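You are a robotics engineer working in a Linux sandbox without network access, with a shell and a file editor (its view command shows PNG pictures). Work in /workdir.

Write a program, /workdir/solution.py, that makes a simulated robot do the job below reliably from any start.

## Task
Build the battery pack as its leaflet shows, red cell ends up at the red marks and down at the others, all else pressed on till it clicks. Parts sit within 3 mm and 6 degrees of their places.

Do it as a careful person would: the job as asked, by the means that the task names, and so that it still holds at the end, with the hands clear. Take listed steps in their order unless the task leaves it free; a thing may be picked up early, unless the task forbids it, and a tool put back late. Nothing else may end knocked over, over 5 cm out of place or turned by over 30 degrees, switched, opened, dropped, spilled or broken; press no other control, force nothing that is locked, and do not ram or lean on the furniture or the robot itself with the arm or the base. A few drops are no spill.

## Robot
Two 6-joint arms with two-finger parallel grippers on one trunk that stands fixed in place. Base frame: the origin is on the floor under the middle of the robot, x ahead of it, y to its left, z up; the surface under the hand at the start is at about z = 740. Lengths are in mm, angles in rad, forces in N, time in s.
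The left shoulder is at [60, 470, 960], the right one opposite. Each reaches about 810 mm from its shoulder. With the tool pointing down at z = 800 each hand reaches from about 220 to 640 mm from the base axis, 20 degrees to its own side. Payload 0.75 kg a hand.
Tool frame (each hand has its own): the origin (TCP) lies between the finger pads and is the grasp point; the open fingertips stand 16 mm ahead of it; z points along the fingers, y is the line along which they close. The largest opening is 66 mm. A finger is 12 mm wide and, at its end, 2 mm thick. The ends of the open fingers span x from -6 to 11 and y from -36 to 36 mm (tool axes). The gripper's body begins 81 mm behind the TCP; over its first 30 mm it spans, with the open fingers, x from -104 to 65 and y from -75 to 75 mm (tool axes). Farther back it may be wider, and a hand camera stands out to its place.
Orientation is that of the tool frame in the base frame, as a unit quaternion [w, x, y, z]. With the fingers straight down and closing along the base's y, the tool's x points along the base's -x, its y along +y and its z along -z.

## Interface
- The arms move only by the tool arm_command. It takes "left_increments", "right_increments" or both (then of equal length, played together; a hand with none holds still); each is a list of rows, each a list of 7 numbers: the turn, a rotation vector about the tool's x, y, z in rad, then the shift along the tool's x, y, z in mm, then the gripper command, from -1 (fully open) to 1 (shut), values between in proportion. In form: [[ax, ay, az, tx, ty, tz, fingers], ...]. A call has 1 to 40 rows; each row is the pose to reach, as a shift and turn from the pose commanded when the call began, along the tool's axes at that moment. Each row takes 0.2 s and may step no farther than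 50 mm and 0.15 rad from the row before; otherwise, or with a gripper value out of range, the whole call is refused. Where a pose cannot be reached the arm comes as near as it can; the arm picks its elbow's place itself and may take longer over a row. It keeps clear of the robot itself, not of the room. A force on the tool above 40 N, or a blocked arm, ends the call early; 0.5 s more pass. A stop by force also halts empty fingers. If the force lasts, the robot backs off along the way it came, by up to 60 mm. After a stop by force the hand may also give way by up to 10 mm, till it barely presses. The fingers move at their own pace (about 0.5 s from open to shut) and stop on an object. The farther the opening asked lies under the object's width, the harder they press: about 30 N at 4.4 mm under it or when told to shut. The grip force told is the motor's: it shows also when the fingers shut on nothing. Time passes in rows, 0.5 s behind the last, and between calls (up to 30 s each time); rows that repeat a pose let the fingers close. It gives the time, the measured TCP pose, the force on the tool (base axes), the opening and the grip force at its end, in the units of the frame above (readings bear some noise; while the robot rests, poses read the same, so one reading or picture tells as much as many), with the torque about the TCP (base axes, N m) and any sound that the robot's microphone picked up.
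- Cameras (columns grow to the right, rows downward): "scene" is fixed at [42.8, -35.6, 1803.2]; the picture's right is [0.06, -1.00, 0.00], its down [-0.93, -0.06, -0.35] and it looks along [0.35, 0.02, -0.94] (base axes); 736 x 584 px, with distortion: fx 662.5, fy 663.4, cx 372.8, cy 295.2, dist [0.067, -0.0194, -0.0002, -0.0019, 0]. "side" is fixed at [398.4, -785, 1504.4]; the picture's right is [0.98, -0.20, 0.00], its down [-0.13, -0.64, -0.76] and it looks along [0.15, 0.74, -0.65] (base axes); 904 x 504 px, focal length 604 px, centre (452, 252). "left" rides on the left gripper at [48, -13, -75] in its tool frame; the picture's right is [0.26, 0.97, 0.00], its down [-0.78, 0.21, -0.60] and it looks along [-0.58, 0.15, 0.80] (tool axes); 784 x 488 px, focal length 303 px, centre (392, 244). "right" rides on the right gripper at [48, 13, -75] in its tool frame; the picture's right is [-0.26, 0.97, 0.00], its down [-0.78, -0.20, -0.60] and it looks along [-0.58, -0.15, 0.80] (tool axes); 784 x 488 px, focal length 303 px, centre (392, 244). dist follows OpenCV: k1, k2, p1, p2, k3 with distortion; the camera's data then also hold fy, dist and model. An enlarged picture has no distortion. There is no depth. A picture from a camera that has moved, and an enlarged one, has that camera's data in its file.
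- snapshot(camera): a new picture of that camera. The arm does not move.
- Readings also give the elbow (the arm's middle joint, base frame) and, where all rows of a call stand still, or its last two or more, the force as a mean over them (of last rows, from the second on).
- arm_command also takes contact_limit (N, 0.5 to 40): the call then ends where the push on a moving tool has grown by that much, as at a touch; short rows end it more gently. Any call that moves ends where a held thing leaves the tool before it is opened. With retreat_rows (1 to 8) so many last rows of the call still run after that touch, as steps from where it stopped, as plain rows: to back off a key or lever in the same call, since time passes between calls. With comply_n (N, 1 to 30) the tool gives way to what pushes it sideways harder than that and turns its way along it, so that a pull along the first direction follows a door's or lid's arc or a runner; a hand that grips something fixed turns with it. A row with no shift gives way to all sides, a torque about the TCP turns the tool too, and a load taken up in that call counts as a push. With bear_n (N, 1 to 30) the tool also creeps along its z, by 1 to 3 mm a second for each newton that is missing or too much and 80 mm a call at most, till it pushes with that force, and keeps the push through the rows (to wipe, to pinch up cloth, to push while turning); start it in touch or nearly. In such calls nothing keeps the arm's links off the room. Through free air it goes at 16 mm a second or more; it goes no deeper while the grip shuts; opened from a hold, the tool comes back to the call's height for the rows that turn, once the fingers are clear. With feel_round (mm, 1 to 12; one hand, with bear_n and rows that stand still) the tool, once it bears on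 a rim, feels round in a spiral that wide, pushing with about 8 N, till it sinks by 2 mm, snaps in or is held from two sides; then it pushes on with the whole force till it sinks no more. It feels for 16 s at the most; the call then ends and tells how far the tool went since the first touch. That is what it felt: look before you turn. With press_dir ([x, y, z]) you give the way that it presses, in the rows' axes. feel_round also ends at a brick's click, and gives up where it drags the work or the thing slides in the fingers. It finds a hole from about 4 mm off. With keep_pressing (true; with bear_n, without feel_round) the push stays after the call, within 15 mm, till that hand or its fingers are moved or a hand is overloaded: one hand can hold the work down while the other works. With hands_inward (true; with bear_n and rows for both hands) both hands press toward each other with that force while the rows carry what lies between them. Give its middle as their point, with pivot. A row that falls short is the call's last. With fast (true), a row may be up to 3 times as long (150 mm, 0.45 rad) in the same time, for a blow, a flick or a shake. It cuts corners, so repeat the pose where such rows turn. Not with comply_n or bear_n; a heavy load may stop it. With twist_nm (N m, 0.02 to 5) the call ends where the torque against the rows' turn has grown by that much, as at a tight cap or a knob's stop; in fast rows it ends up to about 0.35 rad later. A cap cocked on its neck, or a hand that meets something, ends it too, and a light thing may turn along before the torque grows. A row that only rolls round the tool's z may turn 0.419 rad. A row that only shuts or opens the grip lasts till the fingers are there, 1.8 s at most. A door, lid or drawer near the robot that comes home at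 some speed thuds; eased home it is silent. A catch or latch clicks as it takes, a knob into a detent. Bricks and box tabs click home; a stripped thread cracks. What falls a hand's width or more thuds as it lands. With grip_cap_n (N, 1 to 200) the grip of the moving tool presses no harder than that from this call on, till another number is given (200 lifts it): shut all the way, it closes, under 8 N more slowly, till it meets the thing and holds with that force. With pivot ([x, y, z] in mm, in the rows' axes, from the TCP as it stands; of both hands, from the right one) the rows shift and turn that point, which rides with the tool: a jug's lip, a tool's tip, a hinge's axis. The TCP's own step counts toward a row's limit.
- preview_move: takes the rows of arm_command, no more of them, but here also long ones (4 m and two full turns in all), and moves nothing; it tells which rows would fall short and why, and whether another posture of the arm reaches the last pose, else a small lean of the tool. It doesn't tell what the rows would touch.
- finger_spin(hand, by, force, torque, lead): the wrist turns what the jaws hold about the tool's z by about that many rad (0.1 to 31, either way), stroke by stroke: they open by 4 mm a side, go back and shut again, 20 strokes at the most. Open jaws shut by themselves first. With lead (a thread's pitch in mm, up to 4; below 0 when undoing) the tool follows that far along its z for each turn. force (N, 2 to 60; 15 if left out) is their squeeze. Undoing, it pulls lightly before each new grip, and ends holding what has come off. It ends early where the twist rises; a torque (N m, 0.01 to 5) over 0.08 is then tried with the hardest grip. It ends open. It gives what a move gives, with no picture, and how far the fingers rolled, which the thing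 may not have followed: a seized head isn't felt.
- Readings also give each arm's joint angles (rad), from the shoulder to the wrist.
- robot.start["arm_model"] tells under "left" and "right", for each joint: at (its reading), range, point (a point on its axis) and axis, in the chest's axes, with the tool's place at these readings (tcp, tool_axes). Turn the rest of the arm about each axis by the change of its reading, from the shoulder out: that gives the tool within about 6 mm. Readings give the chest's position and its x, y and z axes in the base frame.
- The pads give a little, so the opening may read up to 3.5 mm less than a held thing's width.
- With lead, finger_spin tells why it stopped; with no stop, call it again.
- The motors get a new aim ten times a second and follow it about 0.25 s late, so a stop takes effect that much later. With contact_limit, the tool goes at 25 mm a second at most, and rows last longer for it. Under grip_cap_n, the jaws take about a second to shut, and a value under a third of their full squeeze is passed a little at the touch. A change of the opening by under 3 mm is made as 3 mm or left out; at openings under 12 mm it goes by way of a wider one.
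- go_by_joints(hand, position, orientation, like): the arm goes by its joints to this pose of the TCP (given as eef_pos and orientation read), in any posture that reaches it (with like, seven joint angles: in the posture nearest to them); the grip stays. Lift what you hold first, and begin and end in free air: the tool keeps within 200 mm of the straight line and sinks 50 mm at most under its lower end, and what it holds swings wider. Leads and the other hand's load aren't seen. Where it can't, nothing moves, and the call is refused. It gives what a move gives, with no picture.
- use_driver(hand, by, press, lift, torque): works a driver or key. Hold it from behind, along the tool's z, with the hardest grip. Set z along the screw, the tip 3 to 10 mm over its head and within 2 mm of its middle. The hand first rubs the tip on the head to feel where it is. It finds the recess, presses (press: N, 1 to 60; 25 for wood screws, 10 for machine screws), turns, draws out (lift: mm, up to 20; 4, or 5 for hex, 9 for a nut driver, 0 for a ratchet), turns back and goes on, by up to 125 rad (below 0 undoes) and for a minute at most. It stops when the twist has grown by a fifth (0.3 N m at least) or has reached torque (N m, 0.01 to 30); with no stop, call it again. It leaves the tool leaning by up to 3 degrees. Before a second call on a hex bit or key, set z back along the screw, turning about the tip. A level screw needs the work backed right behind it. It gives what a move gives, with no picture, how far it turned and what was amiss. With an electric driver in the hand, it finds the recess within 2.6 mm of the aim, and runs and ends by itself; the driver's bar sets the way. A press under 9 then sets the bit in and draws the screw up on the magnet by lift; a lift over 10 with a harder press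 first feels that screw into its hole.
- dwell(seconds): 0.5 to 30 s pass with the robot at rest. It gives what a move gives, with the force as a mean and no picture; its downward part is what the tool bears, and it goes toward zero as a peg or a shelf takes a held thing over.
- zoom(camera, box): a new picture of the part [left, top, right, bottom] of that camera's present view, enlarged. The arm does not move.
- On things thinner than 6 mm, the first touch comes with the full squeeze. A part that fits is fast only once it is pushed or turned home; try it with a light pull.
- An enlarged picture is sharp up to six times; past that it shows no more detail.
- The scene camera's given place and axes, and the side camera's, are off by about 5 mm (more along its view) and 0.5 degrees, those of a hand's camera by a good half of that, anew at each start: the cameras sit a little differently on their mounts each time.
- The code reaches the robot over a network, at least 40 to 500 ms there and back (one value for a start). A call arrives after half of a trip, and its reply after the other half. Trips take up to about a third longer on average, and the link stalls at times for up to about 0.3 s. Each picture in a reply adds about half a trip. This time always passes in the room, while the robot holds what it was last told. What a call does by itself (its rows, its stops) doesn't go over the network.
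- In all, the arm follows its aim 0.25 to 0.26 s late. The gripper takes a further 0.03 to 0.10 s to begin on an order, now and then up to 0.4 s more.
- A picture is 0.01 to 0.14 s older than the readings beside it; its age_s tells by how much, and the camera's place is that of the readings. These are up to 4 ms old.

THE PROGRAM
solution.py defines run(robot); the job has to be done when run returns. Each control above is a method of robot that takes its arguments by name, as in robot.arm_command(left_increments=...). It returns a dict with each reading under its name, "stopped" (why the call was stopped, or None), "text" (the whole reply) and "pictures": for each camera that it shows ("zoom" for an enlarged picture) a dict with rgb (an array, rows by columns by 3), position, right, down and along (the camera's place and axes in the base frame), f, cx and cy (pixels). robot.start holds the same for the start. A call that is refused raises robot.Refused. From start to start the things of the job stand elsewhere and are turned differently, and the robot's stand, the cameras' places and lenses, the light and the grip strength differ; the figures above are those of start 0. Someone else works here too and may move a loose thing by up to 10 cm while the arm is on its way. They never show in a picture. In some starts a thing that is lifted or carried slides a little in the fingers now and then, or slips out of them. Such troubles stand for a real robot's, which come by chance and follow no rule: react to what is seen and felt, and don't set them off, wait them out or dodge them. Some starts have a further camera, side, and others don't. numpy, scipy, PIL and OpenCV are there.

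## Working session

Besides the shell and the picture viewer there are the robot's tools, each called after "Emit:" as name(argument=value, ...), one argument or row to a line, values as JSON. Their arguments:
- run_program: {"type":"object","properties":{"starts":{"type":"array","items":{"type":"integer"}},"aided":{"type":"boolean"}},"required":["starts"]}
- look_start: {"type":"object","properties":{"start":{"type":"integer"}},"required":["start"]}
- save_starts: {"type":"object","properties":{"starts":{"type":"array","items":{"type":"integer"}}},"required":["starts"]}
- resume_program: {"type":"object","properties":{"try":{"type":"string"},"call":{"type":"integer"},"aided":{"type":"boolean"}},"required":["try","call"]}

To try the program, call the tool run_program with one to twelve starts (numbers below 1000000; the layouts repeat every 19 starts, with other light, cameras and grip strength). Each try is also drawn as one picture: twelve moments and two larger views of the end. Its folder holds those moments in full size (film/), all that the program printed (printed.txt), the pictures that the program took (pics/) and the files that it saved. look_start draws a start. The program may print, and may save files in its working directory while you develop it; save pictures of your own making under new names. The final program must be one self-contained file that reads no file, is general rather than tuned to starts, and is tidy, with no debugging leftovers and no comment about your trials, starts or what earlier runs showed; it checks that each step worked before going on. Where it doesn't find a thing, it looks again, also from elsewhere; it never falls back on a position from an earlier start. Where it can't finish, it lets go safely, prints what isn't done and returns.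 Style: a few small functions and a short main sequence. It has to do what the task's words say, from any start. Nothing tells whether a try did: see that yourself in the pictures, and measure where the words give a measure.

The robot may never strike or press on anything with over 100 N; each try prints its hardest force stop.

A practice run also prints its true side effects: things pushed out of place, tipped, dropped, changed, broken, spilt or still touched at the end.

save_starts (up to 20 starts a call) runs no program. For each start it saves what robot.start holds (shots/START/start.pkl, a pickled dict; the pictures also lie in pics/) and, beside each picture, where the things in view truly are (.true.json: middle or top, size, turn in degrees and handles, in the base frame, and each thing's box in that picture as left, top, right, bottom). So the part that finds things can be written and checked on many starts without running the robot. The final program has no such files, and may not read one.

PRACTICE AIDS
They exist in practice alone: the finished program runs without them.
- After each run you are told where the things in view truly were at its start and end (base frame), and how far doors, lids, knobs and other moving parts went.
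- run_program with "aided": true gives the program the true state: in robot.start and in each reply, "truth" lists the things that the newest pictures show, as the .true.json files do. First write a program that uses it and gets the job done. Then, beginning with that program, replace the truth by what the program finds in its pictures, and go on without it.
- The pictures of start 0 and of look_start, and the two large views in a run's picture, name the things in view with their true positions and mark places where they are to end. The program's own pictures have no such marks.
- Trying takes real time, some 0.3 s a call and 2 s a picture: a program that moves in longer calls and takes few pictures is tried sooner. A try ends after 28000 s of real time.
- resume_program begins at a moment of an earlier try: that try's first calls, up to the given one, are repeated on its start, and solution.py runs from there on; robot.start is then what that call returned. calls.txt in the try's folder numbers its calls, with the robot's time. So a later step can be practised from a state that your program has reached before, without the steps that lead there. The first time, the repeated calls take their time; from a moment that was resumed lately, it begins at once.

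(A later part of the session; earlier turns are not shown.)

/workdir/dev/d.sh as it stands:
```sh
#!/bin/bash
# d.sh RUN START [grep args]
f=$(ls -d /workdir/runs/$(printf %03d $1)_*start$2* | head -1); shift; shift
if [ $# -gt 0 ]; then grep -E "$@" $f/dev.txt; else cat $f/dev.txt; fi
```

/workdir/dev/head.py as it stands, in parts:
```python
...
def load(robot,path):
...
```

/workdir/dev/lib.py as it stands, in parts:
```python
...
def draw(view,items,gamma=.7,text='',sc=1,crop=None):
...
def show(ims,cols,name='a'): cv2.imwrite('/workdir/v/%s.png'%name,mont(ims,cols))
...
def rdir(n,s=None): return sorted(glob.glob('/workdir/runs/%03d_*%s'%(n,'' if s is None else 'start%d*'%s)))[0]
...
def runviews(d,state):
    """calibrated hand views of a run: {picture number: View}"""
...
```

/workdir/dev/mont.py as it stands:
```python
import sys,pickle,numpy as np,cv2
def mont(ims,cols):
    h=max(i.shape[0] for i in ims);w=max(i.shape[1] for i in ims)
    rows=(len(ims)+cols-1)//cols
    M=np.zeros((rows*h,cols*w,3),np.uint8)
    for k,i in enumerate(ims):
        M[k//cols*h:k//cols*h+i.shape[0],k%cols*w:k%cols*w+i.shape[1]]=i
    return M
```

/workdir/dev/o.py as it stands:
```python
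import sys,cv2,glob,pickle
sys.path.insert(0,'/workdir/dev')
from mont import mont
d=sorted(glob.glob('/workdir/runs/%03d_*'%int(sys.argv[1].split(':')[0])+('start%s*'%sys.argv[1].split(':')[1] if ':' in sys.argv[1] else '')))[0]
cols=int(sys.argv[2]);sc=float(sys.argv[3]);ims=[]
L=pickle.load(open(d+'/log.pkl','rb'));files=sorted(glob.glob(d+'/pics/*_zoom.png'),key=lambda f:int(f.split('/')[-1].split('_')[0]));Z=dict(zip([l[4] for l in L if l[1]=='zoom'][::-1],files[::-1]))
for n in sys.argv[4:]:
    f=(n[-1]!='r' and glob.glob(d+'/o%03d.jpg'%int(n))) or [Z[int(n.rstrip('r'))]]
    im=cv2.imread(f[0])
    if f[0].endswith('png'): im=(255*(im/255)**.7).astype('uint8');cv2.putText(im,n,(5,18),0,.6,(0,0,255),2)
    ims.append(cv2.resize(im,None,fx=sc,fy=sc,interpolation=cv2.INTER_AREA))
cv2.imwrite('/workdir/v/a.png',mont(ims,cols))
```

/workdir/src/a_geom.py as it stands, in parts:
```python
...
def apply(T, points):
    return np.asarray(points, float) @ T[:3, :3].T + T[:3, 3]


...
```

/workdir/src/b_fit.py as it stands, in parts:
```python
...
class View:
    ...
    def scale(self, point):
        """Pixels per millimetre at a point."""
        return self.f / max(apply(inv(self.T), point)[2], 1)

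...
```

```bash
cd /workdir && bash d.sh 30 47 | cut -c1-170 | sed -n '/BUILT 10/,$p' | grep -v "locate\|lower.*-2[5-9]\.[0-9]\]\|refused" | head -120
```

```text
647 752s BUILT 10 cell
663 773s    lower 7 [-0.2  0.3  0. ] [1.1 0.8 0.1] [-1.3, -0.5, 3.0]
666 778s TAKEN board right final 7.0 w 21 20.5 lean30 head90 camup tiltY-0 [ 466. -223.  762.] -> lean31 head89 camup tiltY0 [512. -34. 821.] tip [-2.5  0.   6.2]
675 788s   sight q0.69 part [ 0.4  0.7 -0.1 -1.3  0.8  0.1] pack [-0.  -0.1  0.1  0.7 -0.4  0.3] [684, 680, 683]
680 796s    lower 5 [ 0.2 -0.2 -0. ] [ 0.6  0.9 -5.1] [-6.4, -4.6, 2.0]
682 796s   sight q0.71 part [ 0.2 -0.1 -0.1  0.6  0.3 -0. ] pack [ 0.2 -0.6  0.1 -0.   0.2  0.6] [691, 690]
689 804s    heard  snap
690 806s    press 8 F 16.6 miss [-0.4 -0.7  0.2] [-1.3 -0.2  0.5]
696 811s   sight q0.71 part [-0.2  0.9 -0.1  0.8 -0.5 -0.1] pack [ 0.1  0.7  0.2 -0.4 -0.4  0. ] [705, 704]
696 811s   inspect True [-0.3 -0.3 -0.3] [ 0.1  0.7 -0.1]
696 811s BUILT 11 board
714 833s    lower 6 [ 0.1 -0.  -0.1] [0.5 1.7 0.6] [-3.0, -5.0, 3.2]
717 838s TAKEN fuse right final 4.6 w 19.0 18.0 lean38 head-86 camup tiltY-1 [ 273. -216.  745.] -> lean52 head-0 camdn tiltY-0 [513.  -0. 833.] tip [ 0.  -0.7  5.1]
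724 846s   sight q0.71 part [ 0.3  0.8  1.5 -0.6  0.6  1. ] pack [-0.1  0.3 -0.5 -0.5  0.2 -0.1] [733, 732]
737 860s    lower 13 [-0.8  0.8 -1. ] [-1.  -0.  -7.1] [-5.0, -6.1, 5.2]
739 860s   sight q0.70 part [ 0.3 -1.   0.6  0.2  0.4  0. ] pack [-0.1 -0.1 -0.1  0.2  0.4 -0.1] [748, 747]
756 876s    heard  snap
757 877s    press 18 F 20.5 miss [-1.6  1.6 -1.6] [-0.2 -0.5 -0.5]
763 884s   sight q0.62 part [ 1.8 -3.6  0.6  0.3 -0.4  0.5] pack [ 0.1  0.  -0.1  0.4  0.4  0. ] [772, 771]
763 884s   inspect True [-3.6 -1.7  0.7] [-0.6  0.1  0.4]
763 884s BUILT 12 fuse
779 905s    lower 5 [ 0.4 -0.1 -0.1] [ 0.9 -0.6  1.8] [-1.7, 0.8, 2.0]
782 910s TAKEN terminal block left final 5.6 w 30.0 28.8 lean36 head112 camdn tiltY-1 [435. 299. 759.] -> lean37 head-91 camdn tiltY-0 [513. -33. 833.] tip [0.8 0.  5.7]
790 920s   sight q0.76 part [-0.2  0.2 -0.1  0.9  0.5 -0.7] pack [0.2 0.3 0.  0.5 0.3 0.5] [799, 798]
793 925s    lower 3 [0.2 0.2 0.1] [ -2.1   0.7 -18.3] [2.7, -2.0, 3.6]
795 925s   sight q0.74 part [ 0.1 -0.1 -0.2 -0.3  0.  -0.4] pack [ 0.   0.1 -0.  -0.2  0.2 -0.1] [804, 803]
796 927s    lower 1 [ 0.1 -0.1  0.2] [-0.1 -0.3 -6.3] [1.2, -0.8, 2.2]
798 927s   sight q0.75 part [-2.2  0.   0.3  0.1 -0.3  0.3] pack [-0.1 -0.   0.   0.2 -0.3  0.1] [807, 806]
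805 935s    heard  snap
806 936s    press 8 F 18.3 miss [ 2.6 -0.8  0.3] [ 0.2 -0.  -0.5]
812 942s   sight q0.79 part [-2.1  0.5 -0.3 -0.3  0.4  0.4] pack [ 0.  -0.  -0.1 -0.3  0.1 -0.2] [821, 820]
812 942s   inspect True [-0.5 -2.2 -0.2] [-0.1 -0.1  0.5]
812 942s BUILT 13 terminal block
822 958s    lower 4 [-0.2 -0.2  0.4] [  1.3  -1.  -24.5] [-4.0, 2.4, 2.6]
829 964s    lower 6 [ 0.1 -0.2 -0.2] [ 1.2 -0.7 -0.2] [-1.0, 1.1, 3.2]
832 969s TAKEN gauge left relay 3.7 w 28.0 26.4 lean31 head-61 camup tiltY-1 [574.  46. 759.] -> lean30 head-150 camup tiltY0 [359.  61. 759.] tip [2.5 0.1 6. ]
852 989s    lower 16 [ 0.4 -0.2 -0.5] [-0.7  0.8 -0.4] [-8.0, 7.8, 11.7]
856 996s LAID gauge [362.7  55.3 759. ]
875 1016s    lower 8 [ 0.1  0.4 -0. ] [0.3 0.3 0.7] [-5.8, -4.4, 2.1]
878 1022s TAKEN gauge right final 6.2 w 24.0 22.9 lean30 head120 camdn tiltY-0 [360.  60. 759.] -> lean60 head89 camup tiltY0 [512. -67. 833.] tip [5.2 0.  7.5]
885 1030s   sight q0.64 part [ 2.9  0.3  0.4 -0.9 -0.2  3.7] pack [-0.1 -0.1  0.3  1.6 -1.6  0.9] [895, 894]
889 1037s    lower 4 [ 0.2 -0.4  0. ] [  1.5  -0.3 -17.2] [-4.9, -1.7, 1.2]
891 1037s   sight q0.73 part [-2.4 -0.1 -0.1  0.2  0.1 -0.6] pack [ 0.1  0.1  0.1 -0.2  0.1 -0.4] [901, 900]
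897 1044s    lower 6 [ 0.4  0.1 -0.5] [ 1.7  0.5 -7.4] [-4.1, -0.8, 1.5]
899 1044s   sight q0.77 part [ 0.7  0.   0.2 -0.2  0.2  0.1] pack [ 0.  -0.  -0.1 -0.2 -0.   0. ] [909, 908]
906 1052s    heard  snap
907 1053s    press 8 F 16.9 miss [-0.7  0.1 -0.2] [-0.4 -0.  -0.5]
913 1059s   sight q0.75 part [0.6 0.  0.4 0.2 0.  0.4] pack [-0.  -0.   0.   0.4  0.1 -0.1] [923, 922]
913 1059s   inspect True [ 0.  -0.6  0.4] [-0.   0.2  0.5]
913 1059s BUILT 14 gauge
931 1081s    lower 6 [-0.4  1.1 -0.2] [0.8 0.8 1.3] [-3.8, -1.8, 2.1]
934 1086s TAKEN lid right final 5.7 w 54 53.3 lean21 head-104 camup tiltY-0 [ 567. -318.  751.] -> lean22 head90 camup tiltY-0 [514. -34. 795.] tip [-2.9  0.  40. ]
947 1103s   sight q0.42 part [ 0.1 -1.1 -0.2 -0.7 -0.2 -0.2] pack [ 0.  -0.7 -0.1  0.   0.  -0.5] [959, 955, 958]
952 1112s   sight q0.40 part [ 0.2 -1.2 -0.2 -0.7 -0.1 -0.1] pack [-0.1  0.4  0.  -0.1 -0.3 -1.2] [964, 960, 963]
952 1112s insert SETBACK the lid is not seen in the fingers
952 1112s fit SETBACK the lid is not seen in the fingers
973 1141s    lower 14 [-0.9  0.3 -0. ] [-1.  -1.9 -1.7] [-1.6, -1.9, 11.0]
977 1148s LAID lid [387.1 -49.9 781.1]
996 1151s STOCK holder [ -0.    0.  -86.7] [519.6 -25.9 751. ] li[387 -51 781] bu[ 449 -113  758] bu[ 276 -104  747]
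1011 1178s    lower 6 [-0.4 -0.3  0.6] [ 0.3 -1.1  0.7] [-0.8, 7.1, 3.0]
1014 1183s TAKEN lid left final 6.3 w 54 53.3 lean45 head-1 camup tiltY1 [387. -51. 751.] -> lean45 head-87 camup tiltY-0 [520. -26. 795.] tip [ 3.1 -0.  41.5]
1028 1201s   sight q0.67 part [-0.4  1.3  0.4 -0.1  1.4  0.4] pack [-0.  -0.1  0.5 -2.2  1.6 -1.2] [1044, 1040, 1043]
1030 1208s    lower 2 [-0.8 -0.7  0.5] [ -0.2  -0.4 -39.7] [4.1, -2.8, 1.9]
1035 1213s   sight q0.69 part [-0.1 -0.1  0.2  0.3 -0.4 -0.2] pack [ 0.1  0.  -0.1  0.5 -0.3  0.2] [1051, 1047, 1050]
1044 1225s    lower 2 [0.1 0.2 0.1] [  0.1   0.3 -15.7] [2.4, -1.9, 2.2]
1049 1229s   sight q0.72 part [-0.2  0.1 -0.1  0.   0.4  0. ] pack [-0.2 -0.3  0.1 -0.   0.1  0.1] [1065, 1061, 1064]
1055 1239s    lower 6 [-0.1 -0.3 -0.2] [-0.4 -0.5 -4.3] [-0.2, 1.3, 1.8]
1057 1239s   sight q0.71 part [ 0.1 -0.1 -0.1  0.4 -0.2  0.2] pack [-0.1  0.2 -0.2  0.1 -0.2  0.2] [1073, 1072]
1070 1255s    press 13 F 31.7 miss [ 1.6 -0.7 -0.3] [-1.  -0.3 -2.3]
1077 1262s   sight q0.71 part [ 0.3 -0.7  0.1 -0.4  0.3  1. ] pack [ 0.2 -0.1 -0.2 -0.   0.3 -0.5] [1093, 1089, 1092]
1077 1262s    lower 0 [ 1.2 -0.3 -0.3] [  0.4   0.5 -16.1] [6.9, -6.5, -4.4]
1084 1272s    lower 7 [ 1.2  0.  -0.4] [-0.3  0.2 -4.8] [3.2, -2.8, 1.6]
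1086 1272s   sight q0.73 part [-0.  -0.5  0.   0.2 -0.4  0. ] pack [0.1 0.4 0.2 0.8 3.8 1.3] [1102, 1101]
1093 1282s   sight q0.72 part [-0.1  0.3 -0.1 -0.3  0.3  0.1] pack [-0.1 -0.3 -0.1 -1.3 -3.8 -0.7] [1109, 1105, 1108]
1093 1282s    lower 0 [0.7 0.2 0.1] [  0.3  -0.4 -15.4] [-1.8, 1.1, -4.2]
1102 1295s    lower 9 [ 1.1  0.2 -0.1] [-0.8  0.2 -4.7] [-2.4, 0.9, 1.9]
1104 1295s   sight q0.73 part [-0.   0.2  0.   0.1  0.1 -0.5] pack [-0.1  0.  -0.2 -0.   0.1 -0.2] [1120, 1119]
1118 1311s    press 14 F 33.0 miss [ 2.1 -0.4  0.6] [ 0.3 -1.5 -2.8]
1125 1318s   sight q0.72 part [ 0.2 -0.4  0.1  0.4 -0.3  0.7] pack [-0.   0.  -1.  -1.   0.3  0.2] [1141, 1137, 1140]
1125 1318s    lower 0 [ 1.3 -0.5 -0. ] [  1.   -0.2 -12.4] [2.8, -2.4, -6.0]
1132 1328s    lower 7 [ 0.6  0.4 -0.3] [-0.6 -0.1 -4.9] [-2.3, 1.5, 2.4]
1134 1328s   sight q0.73 part [ 0.1 -0.4 -0.1 -0.1  0.3 -0.4] pack [ 0.2  0.5  0.2 -0.1  1.7  0.8] [1150, 1149]
1148 1344s    press 14 F 32.6 miss [0.6 1.3 0.3] [0.2 0.2 0.2]
1154 1350s   sight q0.67 part [-1.2 -1.2 -0.2  0.1 -1.   2.5] pack [-0.1  0.   0.2  0.6 -1.3  0.5] [1170, 1169]
1154 1350s   inspect True [ 1.1 -1.1 -0.4] [0.4 0.1 2. ]
1166 1368s    lower 7 [-0.4 -0.1  0.1] [-0.1 -0.5 -0.8] [-0.3, 0.5, 2.3]
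1180 1381s    press 14 F 33.1 miss [ 0.9 -0.7  0.3] [-0.6 -0.8 -6.6]
1183 1386s   PUSHED left lean40 head-77 camdn tiltY-1
1187 1389s   sight q0.66 part [-1.3 -1.3 -1.  -0.2 -0.3  1.4] pack [ 0.2  0.1 -0.5  0.1 -1.5 -0.5] [1203, 1202]
1187 1389s   inspect True [ 1.4 -1.6 -0.6] [-0.5  0.4  1.9]
1203 1408s    lower 11 [ 0.   0.2 -0. ] [-0.1 -0.4 -1.4] [-1.8, 1.0, 2.6]
1216 1420s    press 13 F 32.4 miss [ 0.9 -0.3 -0.2] [-0.6 -0.2 -7.3]
1219 1425s   PUSHED left lean40 head-76 camdn tiltY-1
1223 1428s   sight q0.52 part [-0.8 -1.2 -0.7 -0.1  1.8  1.7] pack [-0.  -0.3  0.4  0.2  1.5 -0.2] [1239, 1238]
1223 1428s   inspect True [ 0.8 -0.8 -1.1] [0.2 0.3 2. ]
1223 1428s BUILT 15 lid
1241 1450s    lower 7 [-0.1 -0.3 -0.4] [0.8 1.7 1.7] [-1.1, -2.0, 3.2]
1244 1456s TAKEN button right relay 3.7 w 17.0 15.8 lean23 head20 camup tiltY-1 [ 449. -115.  758.] -> lean23 head90 camup tiltY-0 [375.  56. 758.] tip [-3.6  1.1  1.5]
1262 1477s    lower 14 [-0.4  0.5  0.2] [-0.5 -1.2 -2.5] [-1.8, -3.2, 10.3]
1266 1485s LAID button [374.5  57.1 758. ]
1284 1507s    lower 7 [0.6 0.6 0.7] [ 0.2 -1.2  0.2] [-2.4, 6.1, 3.8]
1287 1512s TAKEN button left final 5.7 w 22.0 20.8 lean46 head-0 camdn tiltY-0 [376.  57. 758.] -> lean44 head-87 camup tiltY-0 [515.  30. 852.] tip [0.1 0.  4.8]
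1294 1520s   sight q0.69 part [ 0.5 -0.5 -0.   0.8 -1.  -0.9] pack [-0.4 -0.7 -0.8 -1.  -0.5 -0. ] [1311, 1310]
1300 1527s    lower 6 [-0.   0.   0.1] [-0.6 -0.9 -6.1] [1.0, -0.7, 1.8]
1302 1527s   sight q0.69 part [ 0.1  0.1 -0.1 -0.3  0.5  1.4] pack [-0.   0.6 -0.4 -1.1  0.3  1.1] [1319, 1318]
1309 1535s    heard  snap
1310 1536s    press 8 F 14.6 miss [ 1.1 -0.2 -0.6] [-1.7 -1.2  0.2]
1316 1542s   sight q0.77 part [ 2.1 -1.4  2.2 -1.8  0.2 -0.4] pack [-0.3 -0.5  1.4  0.3 -0.7  0. ] [1333, 1332]
1316 1542s   inspect True [0.9 2.3 0.8] [-0.7 -0.  -0.1]
1316 1542s BUILT 16 button
1335 1564s    lower 7 [-0.4  0.1  0.1] [ 0.2 -0.   0.5] [0.4, -0.2, 3.8]
1338 1570s TAKEN button right relay 3.6 w 22.0 20.8 lean0 head152 camside tiltY0 [ 278. -104.  747.] -> lean0 head-90 camside tiltY0 [ 398. -123.  758.] tip [-5.7  0.   5
1357 1590s    lower 16 [-0.4  0.2 -0.2] [-0.5 -0.4 -1.9] [-9.0, -8.3, 16.8]
1361 1597s LAID button [ 398.4 -123.6  758. ]
1377 1612s    lower 6 [-0.8  1.3  0.7] [-0.   0.  -0.6] [-1.1, -0.8, 2.9]
1380 1618s TAKEN button right final 5.6 w 22.0 20.8 lean38 head90 camdn tiltY-0 [ 398. -122.  758.] -> lean52 head93 camup tiltY-0 [518. -79. 852.] tip [0.1 0.  5.4]
1387 1627s   sight q0.72 part [ 0.9 -0.2 -1.1 -1.3  0.5  1.5] pack [-0.5 -0.4  0.5  0.5  0.3  0.8] [1405, 1404]
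1391 1633s    lower 4 [-0.4  0.7  0.5] [  0.7  -0.6 -13.7] [-2.1, -1.6, 2.2]
1393 1633s   sight q0.76 part [-0.7  0.2 -0.7  0.2  0.1 -0.5] pack [-0.1  0.1 -0.2 -0.2 -0.2  0.5] [1411, 1410]
1397 1638s    lower 4 [0.4 0.6 1.5] [ 0.1 -0.3 -5.3] [0.6, -0.6, 3.4]
```

```bash
cd /workdir && python dev/o.py 30:47 2 .95 1170r 1169r 1203r 1202r
```

```text
(no output)
```

View /workdir/v/a.png

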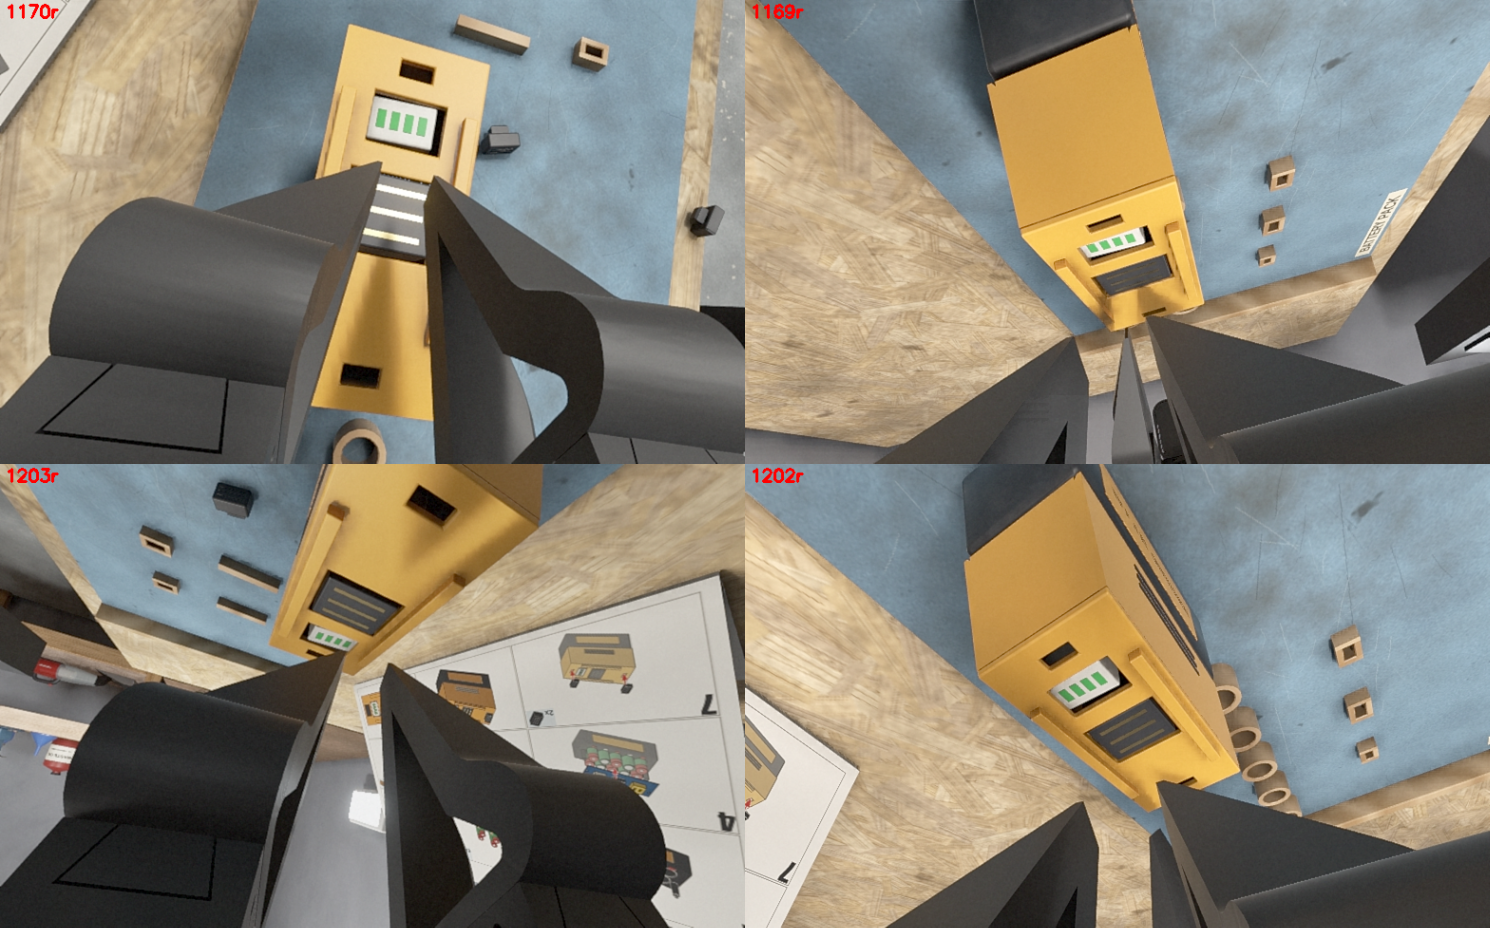

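```bash
cd /workdir && grep -E "^(1070|1118|1148|1180|1216) press" runs/030_start47/sink.txt | sed 's/  */ /g; s/\[ /[/g'; echo; grep -E "^643 press" runs/029_start35/sink.txt| sed 's/  */ /g; s/\[ /[/g';  grep -E "^634 press" runs/029_start50/sink.txt| sed 's/  */ /g; s/\[ /[/g'; bash d.sh 30 39 | cut -c1-170 | sed -n '/BUILT 11/,$p' | grep -v "lower.*-2[5-9]\.[0-9]\]\|refused\|fit SET" | head -110
```

```text
1070 press [0.4 -0.2 2. ]4 [0.4 -0.2 1.5]8 [0.3 0.2 1.3]11 [0.3 0.5 1. ]13 [0.3 0.6 0.8]14 [0.3 0.5 0.5]17 [0.3 0.5 0.4]20 [0.4 0.5 0.3]22 [0.3 0.5 0.3]23 [0.3 0.5 0.1]27 [0.2 0.5 -0.2]30 [0.2 0.4 -0.4]32 [0. 0. 0.]5
1118 press [0.2 -0.5 1.1]2 [0.6 -0.5 0.7]6 [0.7 -0.6 0.6]9 [0.7 -0.6 0.5]12 [0.7 -0.6 0.2]13 [0.7 -0.6 0.2]16 [0.9 -0.5 0. ]19 [0.9 -0.5 0. ]22 [0.9 -0.5 0. ]23 [0.8 -0.4 0. ]25 [0.6 -0.1 -0.1]27 [0.5 0. -0.1]30 [0.3 0.1 -0.1]33 [0. 0. 0.]4
1148 press [-0.1 -0.7 2.8]4 [0.2 -0.8 2.4]7 [0.4 -0.5 2.1]11 [0.4 -0.4 2.1]14 [0.4 -0.4 2. ]15 [0.4 -0.3 2. ]18 [0.4 0. 1.7]20 [0.6 0. 1.4]25 [0.6 0. 1.3]28 [0.6 0. 1.3]28 [0.6 0. 1.3]31 [0.7 0.4 0.8]31 [0.2 0.4 -0.3]33 [0. 0. 0.]2
1180 press [-0.7 -0.7 0.7]4 [-0.4 -0.7 0.4]8 [-0.3 -0.5 0.1]10 [0.1 -0.5 -0.2]15 [0. -0.4 -0.2]15 [0.1 -0.4 -0.3]18 [0.1 -0.4 -0.4]21 [0. -0.4 -0.4]22 [0. -0.3 -0.4]24 [0. -0.1 -0.4]26 [0. 0. -0.4]29 [-0.1 0. -0.5]32 [-0.1 0.1 -0.5]33 [0. 0. 0.]7
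1216 press [-0.9 -0.1 0.8]5 [-0.8 -0.2 0.6]7 [0. -0.2 0.3]11 [0.2 -0.1 0. ]13 [0.3 -0.1 -0.1]15 [0.3 -0.2 -0.2]18 [0.2 -0.1 -0.1]20 [0.2 0. -0.2]23 [0.1 -0.1 -0.4]25 [0. 0. -0.4]25 [-0.1 0.1 -0.5]29 [-0.1 0.1 -0.5]32 [0. 0. 0.]5

643 press [-0.5 0. 1.4]4 [-0.1 0.3 1.2]7 [0.3 0.5 0.7]12 [0.1 0.5 0.6]12 [0. 0.5 0.5]14 [0. 0. -0.2]16 [0. 0. 0.]5
634 press [-0.9 0.3 1.4]3 [-0.6 0.5 1. ]6 [-0.7 0.5 0.8]10 [-0.8 0.5 0.6]12 [-0.2 -0.1 -0.2]15 [0. 0. 0.]3
885 1017s BUILT 11 board
891 1027s   locate fuse q0.90 [275.7  20.3 745.1] moved [-0.2 -0.   0.1  0.8 -0.9  0. ] [898]
896 1033s    lower 4 [ 0.1 -0.2  0.1] [  1.1   1.1 -26. ] [-1.2, -2.9, 2.0]
903 1038s    lower 6 [ 0.1  0.6 -0.5] [ 0.6  1.1 -0.1] [-1.6, -2.2, 2.6]
904 1039s !! stopped arm_command stopped in row 1 (right hand): the force on the tool passed its limit at 40 N (the readings are from after the stop); the commanded pose 
906 1043s take SETBACK the fuse is not in the fingers
921 1049s STOCK holder [  0.   -0.  -90.7] [505.2 -29.1 751. ] li[ 558 -220  785] te[ 377 -145  766] fu[277  27 745] ga[387  -2 759] bu[407 -94 758] bu[351 -65 758]
924 1061s   locate fuse q0.80 [277.8  26.5 746. ] moved [ 1.   0.4  0.1  0.5 -0.2  0.9] [931]
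937 1073s    lower 7 [ 0.2 -0.   0.1] [ 0.7 -0.8  0.5] [-0.7, 0.9, 3.0]
940 1078s TAKEN fuse left relay 3.1 w 21.0 20.0 lean8 head45 camside tiltY-0 [275.  28. 745.] -> lean8 head-90 camside tiltY-0 [412.  56. 756.] tip [ 0.4 -0.9  2.5]
957 1095s    lower 14 [ 0.4  0.2 -0.2] [-1.3  2.  -2.4] [-0.8, 2.2, 10.4]
961 1102s LAID fuse [411.2  54.  756.1]
964 1106s   locate fuse q0.86 [410.3  53.6 758.3] moved [ 0.2 -1.8  0.3 -1.  -0.4  2.2] [971]
975 1116s    lower 6 [ 0.1 -0.1  0.2] [ 1.3 -0.7  0.8] [-1.0, 2.5, 3.4]
978 1121s TAKEN fuse left final 5.7 w 19.0 17.8 lean37 head-0 camdn tiltY-0 [414.  54. 756.] -> lean53 head-1 camup tiltY-0 [506.   5. 833.] tip [ 0.  -0.7  7.7]
985 1131s   sight q0.71 part [-1.  -5.2 -0.7 -0.3 -0.6  3. ] pack [ 0.1  0.3 -0.4 -0.7 -0.5  0.6] [993, 992]
987 1134s    lower 2 [1.3 0.6 1.9] [  0.7  -1.3 -18.2] [-1.3, 0.0, 2.4]
989 1134s   sight q0.68 part [-0.7 -0.1 -0.2  0.  -0.4 -0.3] pack [-0.1 -0.1  0.   0.1  0.  -0.1] [997, 996]
998 1144s    lower 9 [2.  1.3 1.9] [-0.   0.7 -7.4] [-4.9, 9.0, 4.1]
1000 1144s   sight q0.72 part [-0.3  0.3 -0.4  0.   0.4  0.1] pack [-0.1  0.  -0.1  0.2  0.  -0.2] [1008, 1007]
1022 1164s    heard  snap
1023 1165s    press 23 F 21.1 miss [2.4 1.4 2. ] [ 0.3  0.  -0.4]
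1029 1172s   sight q0.61 part [ 0.6 -0.5 -2.  -0.2  0.3  0.9] pack [ 0.2  0.1 -0.  -0.2  0.3  0.6] [1037, 1036]
1029 1172s   inspect True [-0.6 -0.4 -2. ] [0.3 0.1 0.1]
1029 1172s BUILT 12 fuse
1034 1181s   locate terminal block q0.89 [ 377.6 -144.3  766.7] moved [-0.  -1.1 -0.3  0.2  0.5  0.8] [1042]
1047 1194s    lower 7 [-1.5  0.5 -1.3] [0.6 0.3 0.4] [-1.9, -2.9, 4.4]
1050 1199s TAKEN terminal block right final 4.1 w 26.0 24.8 lean46 head19 camdn tiltY-0 [ 377. -145.  759.] -> lean46 head-1 camdn tiltY0 [504. -29. 833.] tip [-0.  -0.2 
1057 1207s   sight q0.53 part [-0.3 -0.9 -1.1 -4.1  0.   2.4] pack [-0.2 -0.1 -0.4 -0.4  0.2 -0.7] [1065, 1064]
1060 1211s    lower 3 [-0.7  0.1 -0.1] [ -0.9  -1.8 -19.7] [0.1, 1.3, 2.5]
1062 1211s   sight q0.57 part [ 0.   0.3  1.2  1.8 -0.2 -0.9] pack [ 0.   0.1 -0.  -0.1 -0.   0. ] [1070, 1069]
1068 1218s    lower 6 [-0.7 -0.6 -1. ] [-1.4 -0.1 -7.5] [-2.5, -1.2, 7.0]
1070 1218s   sight q0.32 part [ 0.  -0.3 -0.2  0.5 -0.3 -0.7] pack [-0.1 -0.1  0.   0.4 -0.2 -0.3] [1078, 1077]
1075 1223s   sight q0.24 part [ 0.1 -0.4 -0.5  0.5  0.  -0.4] pack [-0.  -0.1 -0.   0.6  0.6  0.1] [1083, 1079, 1082]
1075 1223s insert SETBACK the terminal block is not seen in the fingers
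1096 1249s    lower 14 [ 0.4  0.6 -0.9] [-1.1  0.  -3. ] [-9.5, -8.8, 27.6]
1100 1256s LAID terminal block [ 339.1 -280.   766. ]
1112 1259s STOCK holder [ -0.    0.  -91.5] [505.  -28.8 751. ] li[ 558 -220  785] te[ 339 -282  766] ga[387  -2 759] bu[407 -94 758] bu[351 -65 758]
1115 1271s   locate terminal block q0.91 [ 339.1 -278.9  768.1] moved [-1.  -1.5 -0.2  0.3  2.7  1.9] [1123]
1120 1278s    lower 4 [-0.2 -0.  -0. ] [  0.4  -0.3 -29. ] [-2.3, -2.5, 4.0]
1129 1285s    lower 8 [-0.5  0.  -0.4] [-0.7 -0.3  0.9] [-0.7, 0.1, 2.1]
1132 1290s TAKEN terminal block right final 5.8 w 26.0 24.8 lean45 head-59 camdn tiltY-0 [ 342. -287.  766.] -> lean45 head-1 camup tiltY0 [505. -29. 833.] tip [ 0.  -4.5
1138 1299s   sight q0.71 part [ 0.7  0.8  0.2  1.6 -0.9  2. ] pack [ 0.  -0.2  0.4  2.7 -0.1 -0.2] [1146, 1145]
1148 1310s    lower 10 [-0.1  0.4 -0.9] [-1.2 -0.5 -8. ] [-5.0, -5.7, 8.5]
1150 1310s   sight q0.66 part [-0.2 -0.2 -0.1  0.3  0.1  0. ] pack [ 0.1  0.  -0.   0.6 -0.2 -0.3] [1158, 1157]
1161 1322s    press 11 F 31.9 miss [-0.5  0.1 -0.1] [-1.2 -1.3 -8.5]
1165 1324s   sight q0.72 part [ 0.1  0.3  0.1 -0.1  0.1  0.1] pack [-0.1 -0.  -0.1 -2.  -0.   0.3] [1173, 1172]
1172 1332s    lower 7 [-0.3 -1.3  0.1] [-0.1  0.1 -7.4] [-4.0, -3.6, 5.7]
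1174 1332s   sight q0.81 part [-0.4 -0.4  0.   0.1 -0.   0.1] pack [-0.1  0.2 -0.1 -1.2 -0.3 -0. ] [1182, 1181]
1182 1341s    heard  snap
1183 1342s    press 9 F 22.6 miss [ 0.1 -1.1  0.2] [-0.4 -0.6 -0.2]
1189 1348s   sight q0.81 part [ 0.1  1.2 -0.5  0.2  0.7  1. ] pack [ 0.  -0.2  0.   0.2  0.7  0.5] [1197, 1196]
1189 1348s   inspect True [ 1.4 -0.  -0.5] [0.  0.  0.4]
1189 1348s BUILT 13 terminal block
1194 1357s   locate gauge q0.84 [387.2  -2.4 759.1] moved [ 0.5 -0.6  0.2 -0.  -0.3  0.1] [1202]
1206 1368s    lower 6 [ 0.2 -0.  -0.1] [ 0.  -0.9 -0.5] [-0.6, 2.4, 2.8]
1209 1374s TAKEN gauge left relay 4.3 w 24.0 22.8 lean8 head-44 camside tiltY-0 [383.   2. 759.] -> lean8 head-90 camside tiltY-0 [362.  62. 759.] tip [ 4.4  0.  10.7]
1226 1390s    lower 14 [ 1.2  0.6 -0.1] [-1.7  2.8 -2. ] [-1.8, 4.9, 13.9]
1230 1398s LAID gauge [363.7  53.3 759. ]
1235 1405s   locate gauge q0.93 [364.2  52.8 759.1] moved [ 1.5 -0.  -0.1  0.5 -0.5  0.1] [1243]
1240 1412s    lower 4 [ 0.2 -0.1 -0.1] [  0.1   2.  -26. ] [-0.7, -1.2, 2.3]
1247 1417s    lower 6 [-0.8  0.3  0.3] [2.  0.7 0. ] [-1.9, -2.8, 3.1]
1250 1422s TAKEN gauge right final 6.3 w 24.0 22.8 lean31 head90 camup tiltY0 [364.  59. 759.] -> lean59 head89 camdn tiltY0 [505. -63. 833.] tip [ 4.5 -0.   7.9]
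1257 1431s   sight q0.68 part [ 0.4 -0.4  0.9  0.6 -0.1 -0.2] pack [-0.1  0.2  0.1  0.4 -0.7 -0.8] [1265, 1264]
1260 1436s    lower 3 [ 0.1  0.2 -0.4] [ -0.1   0.1 -19.6] [0.9, -0.6, 2.9]
1262 1436s   sight q0.64 part [ 0.6  0.2 -0.9  0.1 -1.7 -0.9] pack [ 0.3  0.   0.   0.  -0.7  0.3] [1270, 1269]
1275 1448s    lower 13 [-0.7 -0.4  1.7] [-0.7  0.5 -7.1] [-2.6, -1.5, 1.5]
1277 1448s   sight q0.75 part [-0.2 -0.6  0.2 -0.1  1.1  1.4] pack [-0.   0.   0.1  0.1  0.6  0.1] [1285, 1284]
1287 1459s    heard  snap
1288 1460s    press 11 F 23.3 miss [-1.6  0.5  0.6] [-0.2  0.2 -0.4]
1294 1465s   sight q0.74 part [ 1.3 -0.1 -1.3 -0.3 -0.1  0.3] pack [-0.2 -0.6 -0.3 -0.1  0.9  0.8] [1302, 1301]
1294 1465s   inspect True [ 0.5 -1.6 -1.1] [-1.  -0.4 -0.6]
1294 1465s BUILT 14 gauge
1299 1475s   locate lid q0.72 [ 557.5 -219.9  781.2] moved [-1.3  0.7 -0.2 -0.4  0.4 -3.5] [1307]
1312 1488s    lower 7 [-0.8  0.2  0.1] [-0.1 -0.3 -0.3] [1.1, 0.0, 3.4]
1315 1493s TAKEN lid right final 7.0 w 54 53.5 lean31 head89 camup tiltY1 [ 558. -220.  755.] -> lean31 head89 camup tiltY0 [506. -29. 795.] tip [-2.8  0.  41.6]
1327 1506s   sight q0.41 part [ 0.3 -0.1  0.3  0.9 -0.3 -0.6] pack [-0.1 -0.4 -0.1  1.3  0.8 -1. ] [1335, 1331, 1334]
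1332 1514s   sight q0.59 part [ 0.3  1.4  0.1  0.6 -0.3 -0.6] pack [ 0.1  0.1  0.1 -1.  -0.2 -0.7] [1340, 1336, 1339]
1335 1521s    lower 3 [ 0.8 -0.7 -0.6] [  0.6   1.3 -40.1] [0.1, -0.8, 2.4]
1340 1526s   sight q0.53 part [-0.1  0.1  0.3 -0.4  0.2  0.4] pack [ 0.  -0.2  0.1 -0.5 -0.1  0.6] [1348, 1344, 1347]
1346 1535s    lower 2 [ 0.2 -0.4 -0.1] [ -0.1  -0.2 -16.6] [0.5, 0.3, 2.9]
1351 1539s   sight q0.60 part [ 0.  -0.1 -0.2  0.4 -0.5 -0.5] pack [ 0.2 -1.  -0.2 -0.3 -0.3  0.5] [1359, 1355, 1358]
1356 1547s    lower 5 [ 0.5 -1.  -0.4] [ 0.2  0.5 -4.5] [-3.9, -3.7, 3.0]
1358 1547s   sight q0.63 part [-0.  -0.3 -0.   0.4  0.8  0.3] pack [-0.3  1.4 -0.1  1.1 -1.  -0.3] [1366, 1365]
1372 1562s    press 14 F 32.0 miss [ 0.5  1.6 -0.8] [-0.4  0.3 -1.8]
1378 1567s   sight q0.68 part [ 0.8 -6.2  0.5  0.8 -0.1  4. ] pack [ 0.  -0.1  0.3 -0.6 -0.8 -0. ] [1386, 1385]
1385 1576s   sight q0.40 part [ 1.3 -2.2  0.4 -0.6  1.3  3.4] pack [ 0.2 -0.7  0.1 -1.2  2.5  2.6] [1393, 1389, 1392]
1385 1576s   inspect True [1.5 1.1 0.3] [0.4 1.8 0.9]
1400 1596s    lower 10 [ 0.4 -0.5  0.1] [-0.1 -0.1 -1.4] [2.1, 0.9, 1.6]
1414 1609s    press 14 F 33.8 miss [-0.1 -0.6 -0. ] [-0.6  0.2 -4.9]
1417 1612s   PUSHED right lean30 head61 camup tiltY-0
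1421 1616s   sight q0.66 part [-1.3 -4.8 -0.1  3.  -0.8  1.2] pack [-0.2  0.8  0.2  1.4 -2.2 -2.5] [1429, 1428]
1428 1625s   sight q0.27 part [-1.2  1.2 -0.5 -1.4  2.   0.3] pack [ 0.1 -1.2 -0.   0.   1.8  0.6] [1436, 1432, 1435]
1430 1631s inspect SETBACK the lid is not in its place
1430 1631s confirm SETBACK the lid is not in its place
1430 1631s insert SETBACK the lid is not in its place
1445 1640s STOCK holder [ -0.    0.  -90.8] [507.4 -28.1 751. ] li[530 -33 781] bu[407 -94 758] bu[351 -65 758]
1445 1640s take SETBACK the lid is out of reach
1455 1640s STOCK holder [  0.    0.  -90.8] [507.4 -28.1 751. ] li[530 -33 781] bu[407 -94 758] bu[351 -65 758]
1455 1640s take SETBACK the lid is out of reach
1465 1640s STOCK holder [ -0.    0.  -90.8] [507.4 -28.1 751. ] li[530 -33 781] bu[407 -94 758] bu[351 -65 758]
1465 1640s take SETBACK the lid is out of reach
1475 1640s STOCK holder [  0.    0.  -90.8] [507.4 -28.1 751. ] li[530 -33 781] bu[407 -94 758] bu[351 -65 758]
1475 1640s take SETBACK the lid is out of reach
1485 1640s STOCK holder [ -0.    0.  -90.8] [507.4 -28.1 751. ] li[530 -33 781] bu[407 -94 758] bu[351 -65 758]
1485 1640s take SETBACK the lid is out of reach
1495 1640s STOCK holder [  0.   -0.  -90.8] [507.4 -28.1 751. ] li[530 -33 781] bu[407 -94 758] bu[351 -65 758]
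1495 1640s take SETBACK the lid is out of reach
1505 1640s STOCK holder [ -0.    0.  -90.8] [507.4 -28.1 751. ] li[530 -33 781] bu[407 -94 758] bu[351 -65 758]
1505 1640s take SETBACK the lid is out of reach
```

```bash
cd /workdir/dev && cat > s6.py <<'E'
from lib import *
ims=[]
for run,s,ms in((30,47,(1073,1120,1170,1203,1239,1333)),(29,50,(631,643)),(30,39,(1366,1386,1429)),(29,35,(640,))):
  d=rdir(run,s);st=sorted(glob.glob(d+'/state*.pkl'))[0];V=runviews(d,st)
  for m in ms:
    S=pickle.load(open(d+'/sight%d.pkl'%m,'rb'));v=V[m];c=apply(S['after'][1],[14,0,100])
    ims.append(draw(v,[],.6,'%d:%d'%(s,m),5.5/v.scale(c),(c,190)))
show(ims,4)
E
python s6.py
```

```text
(no output)
```

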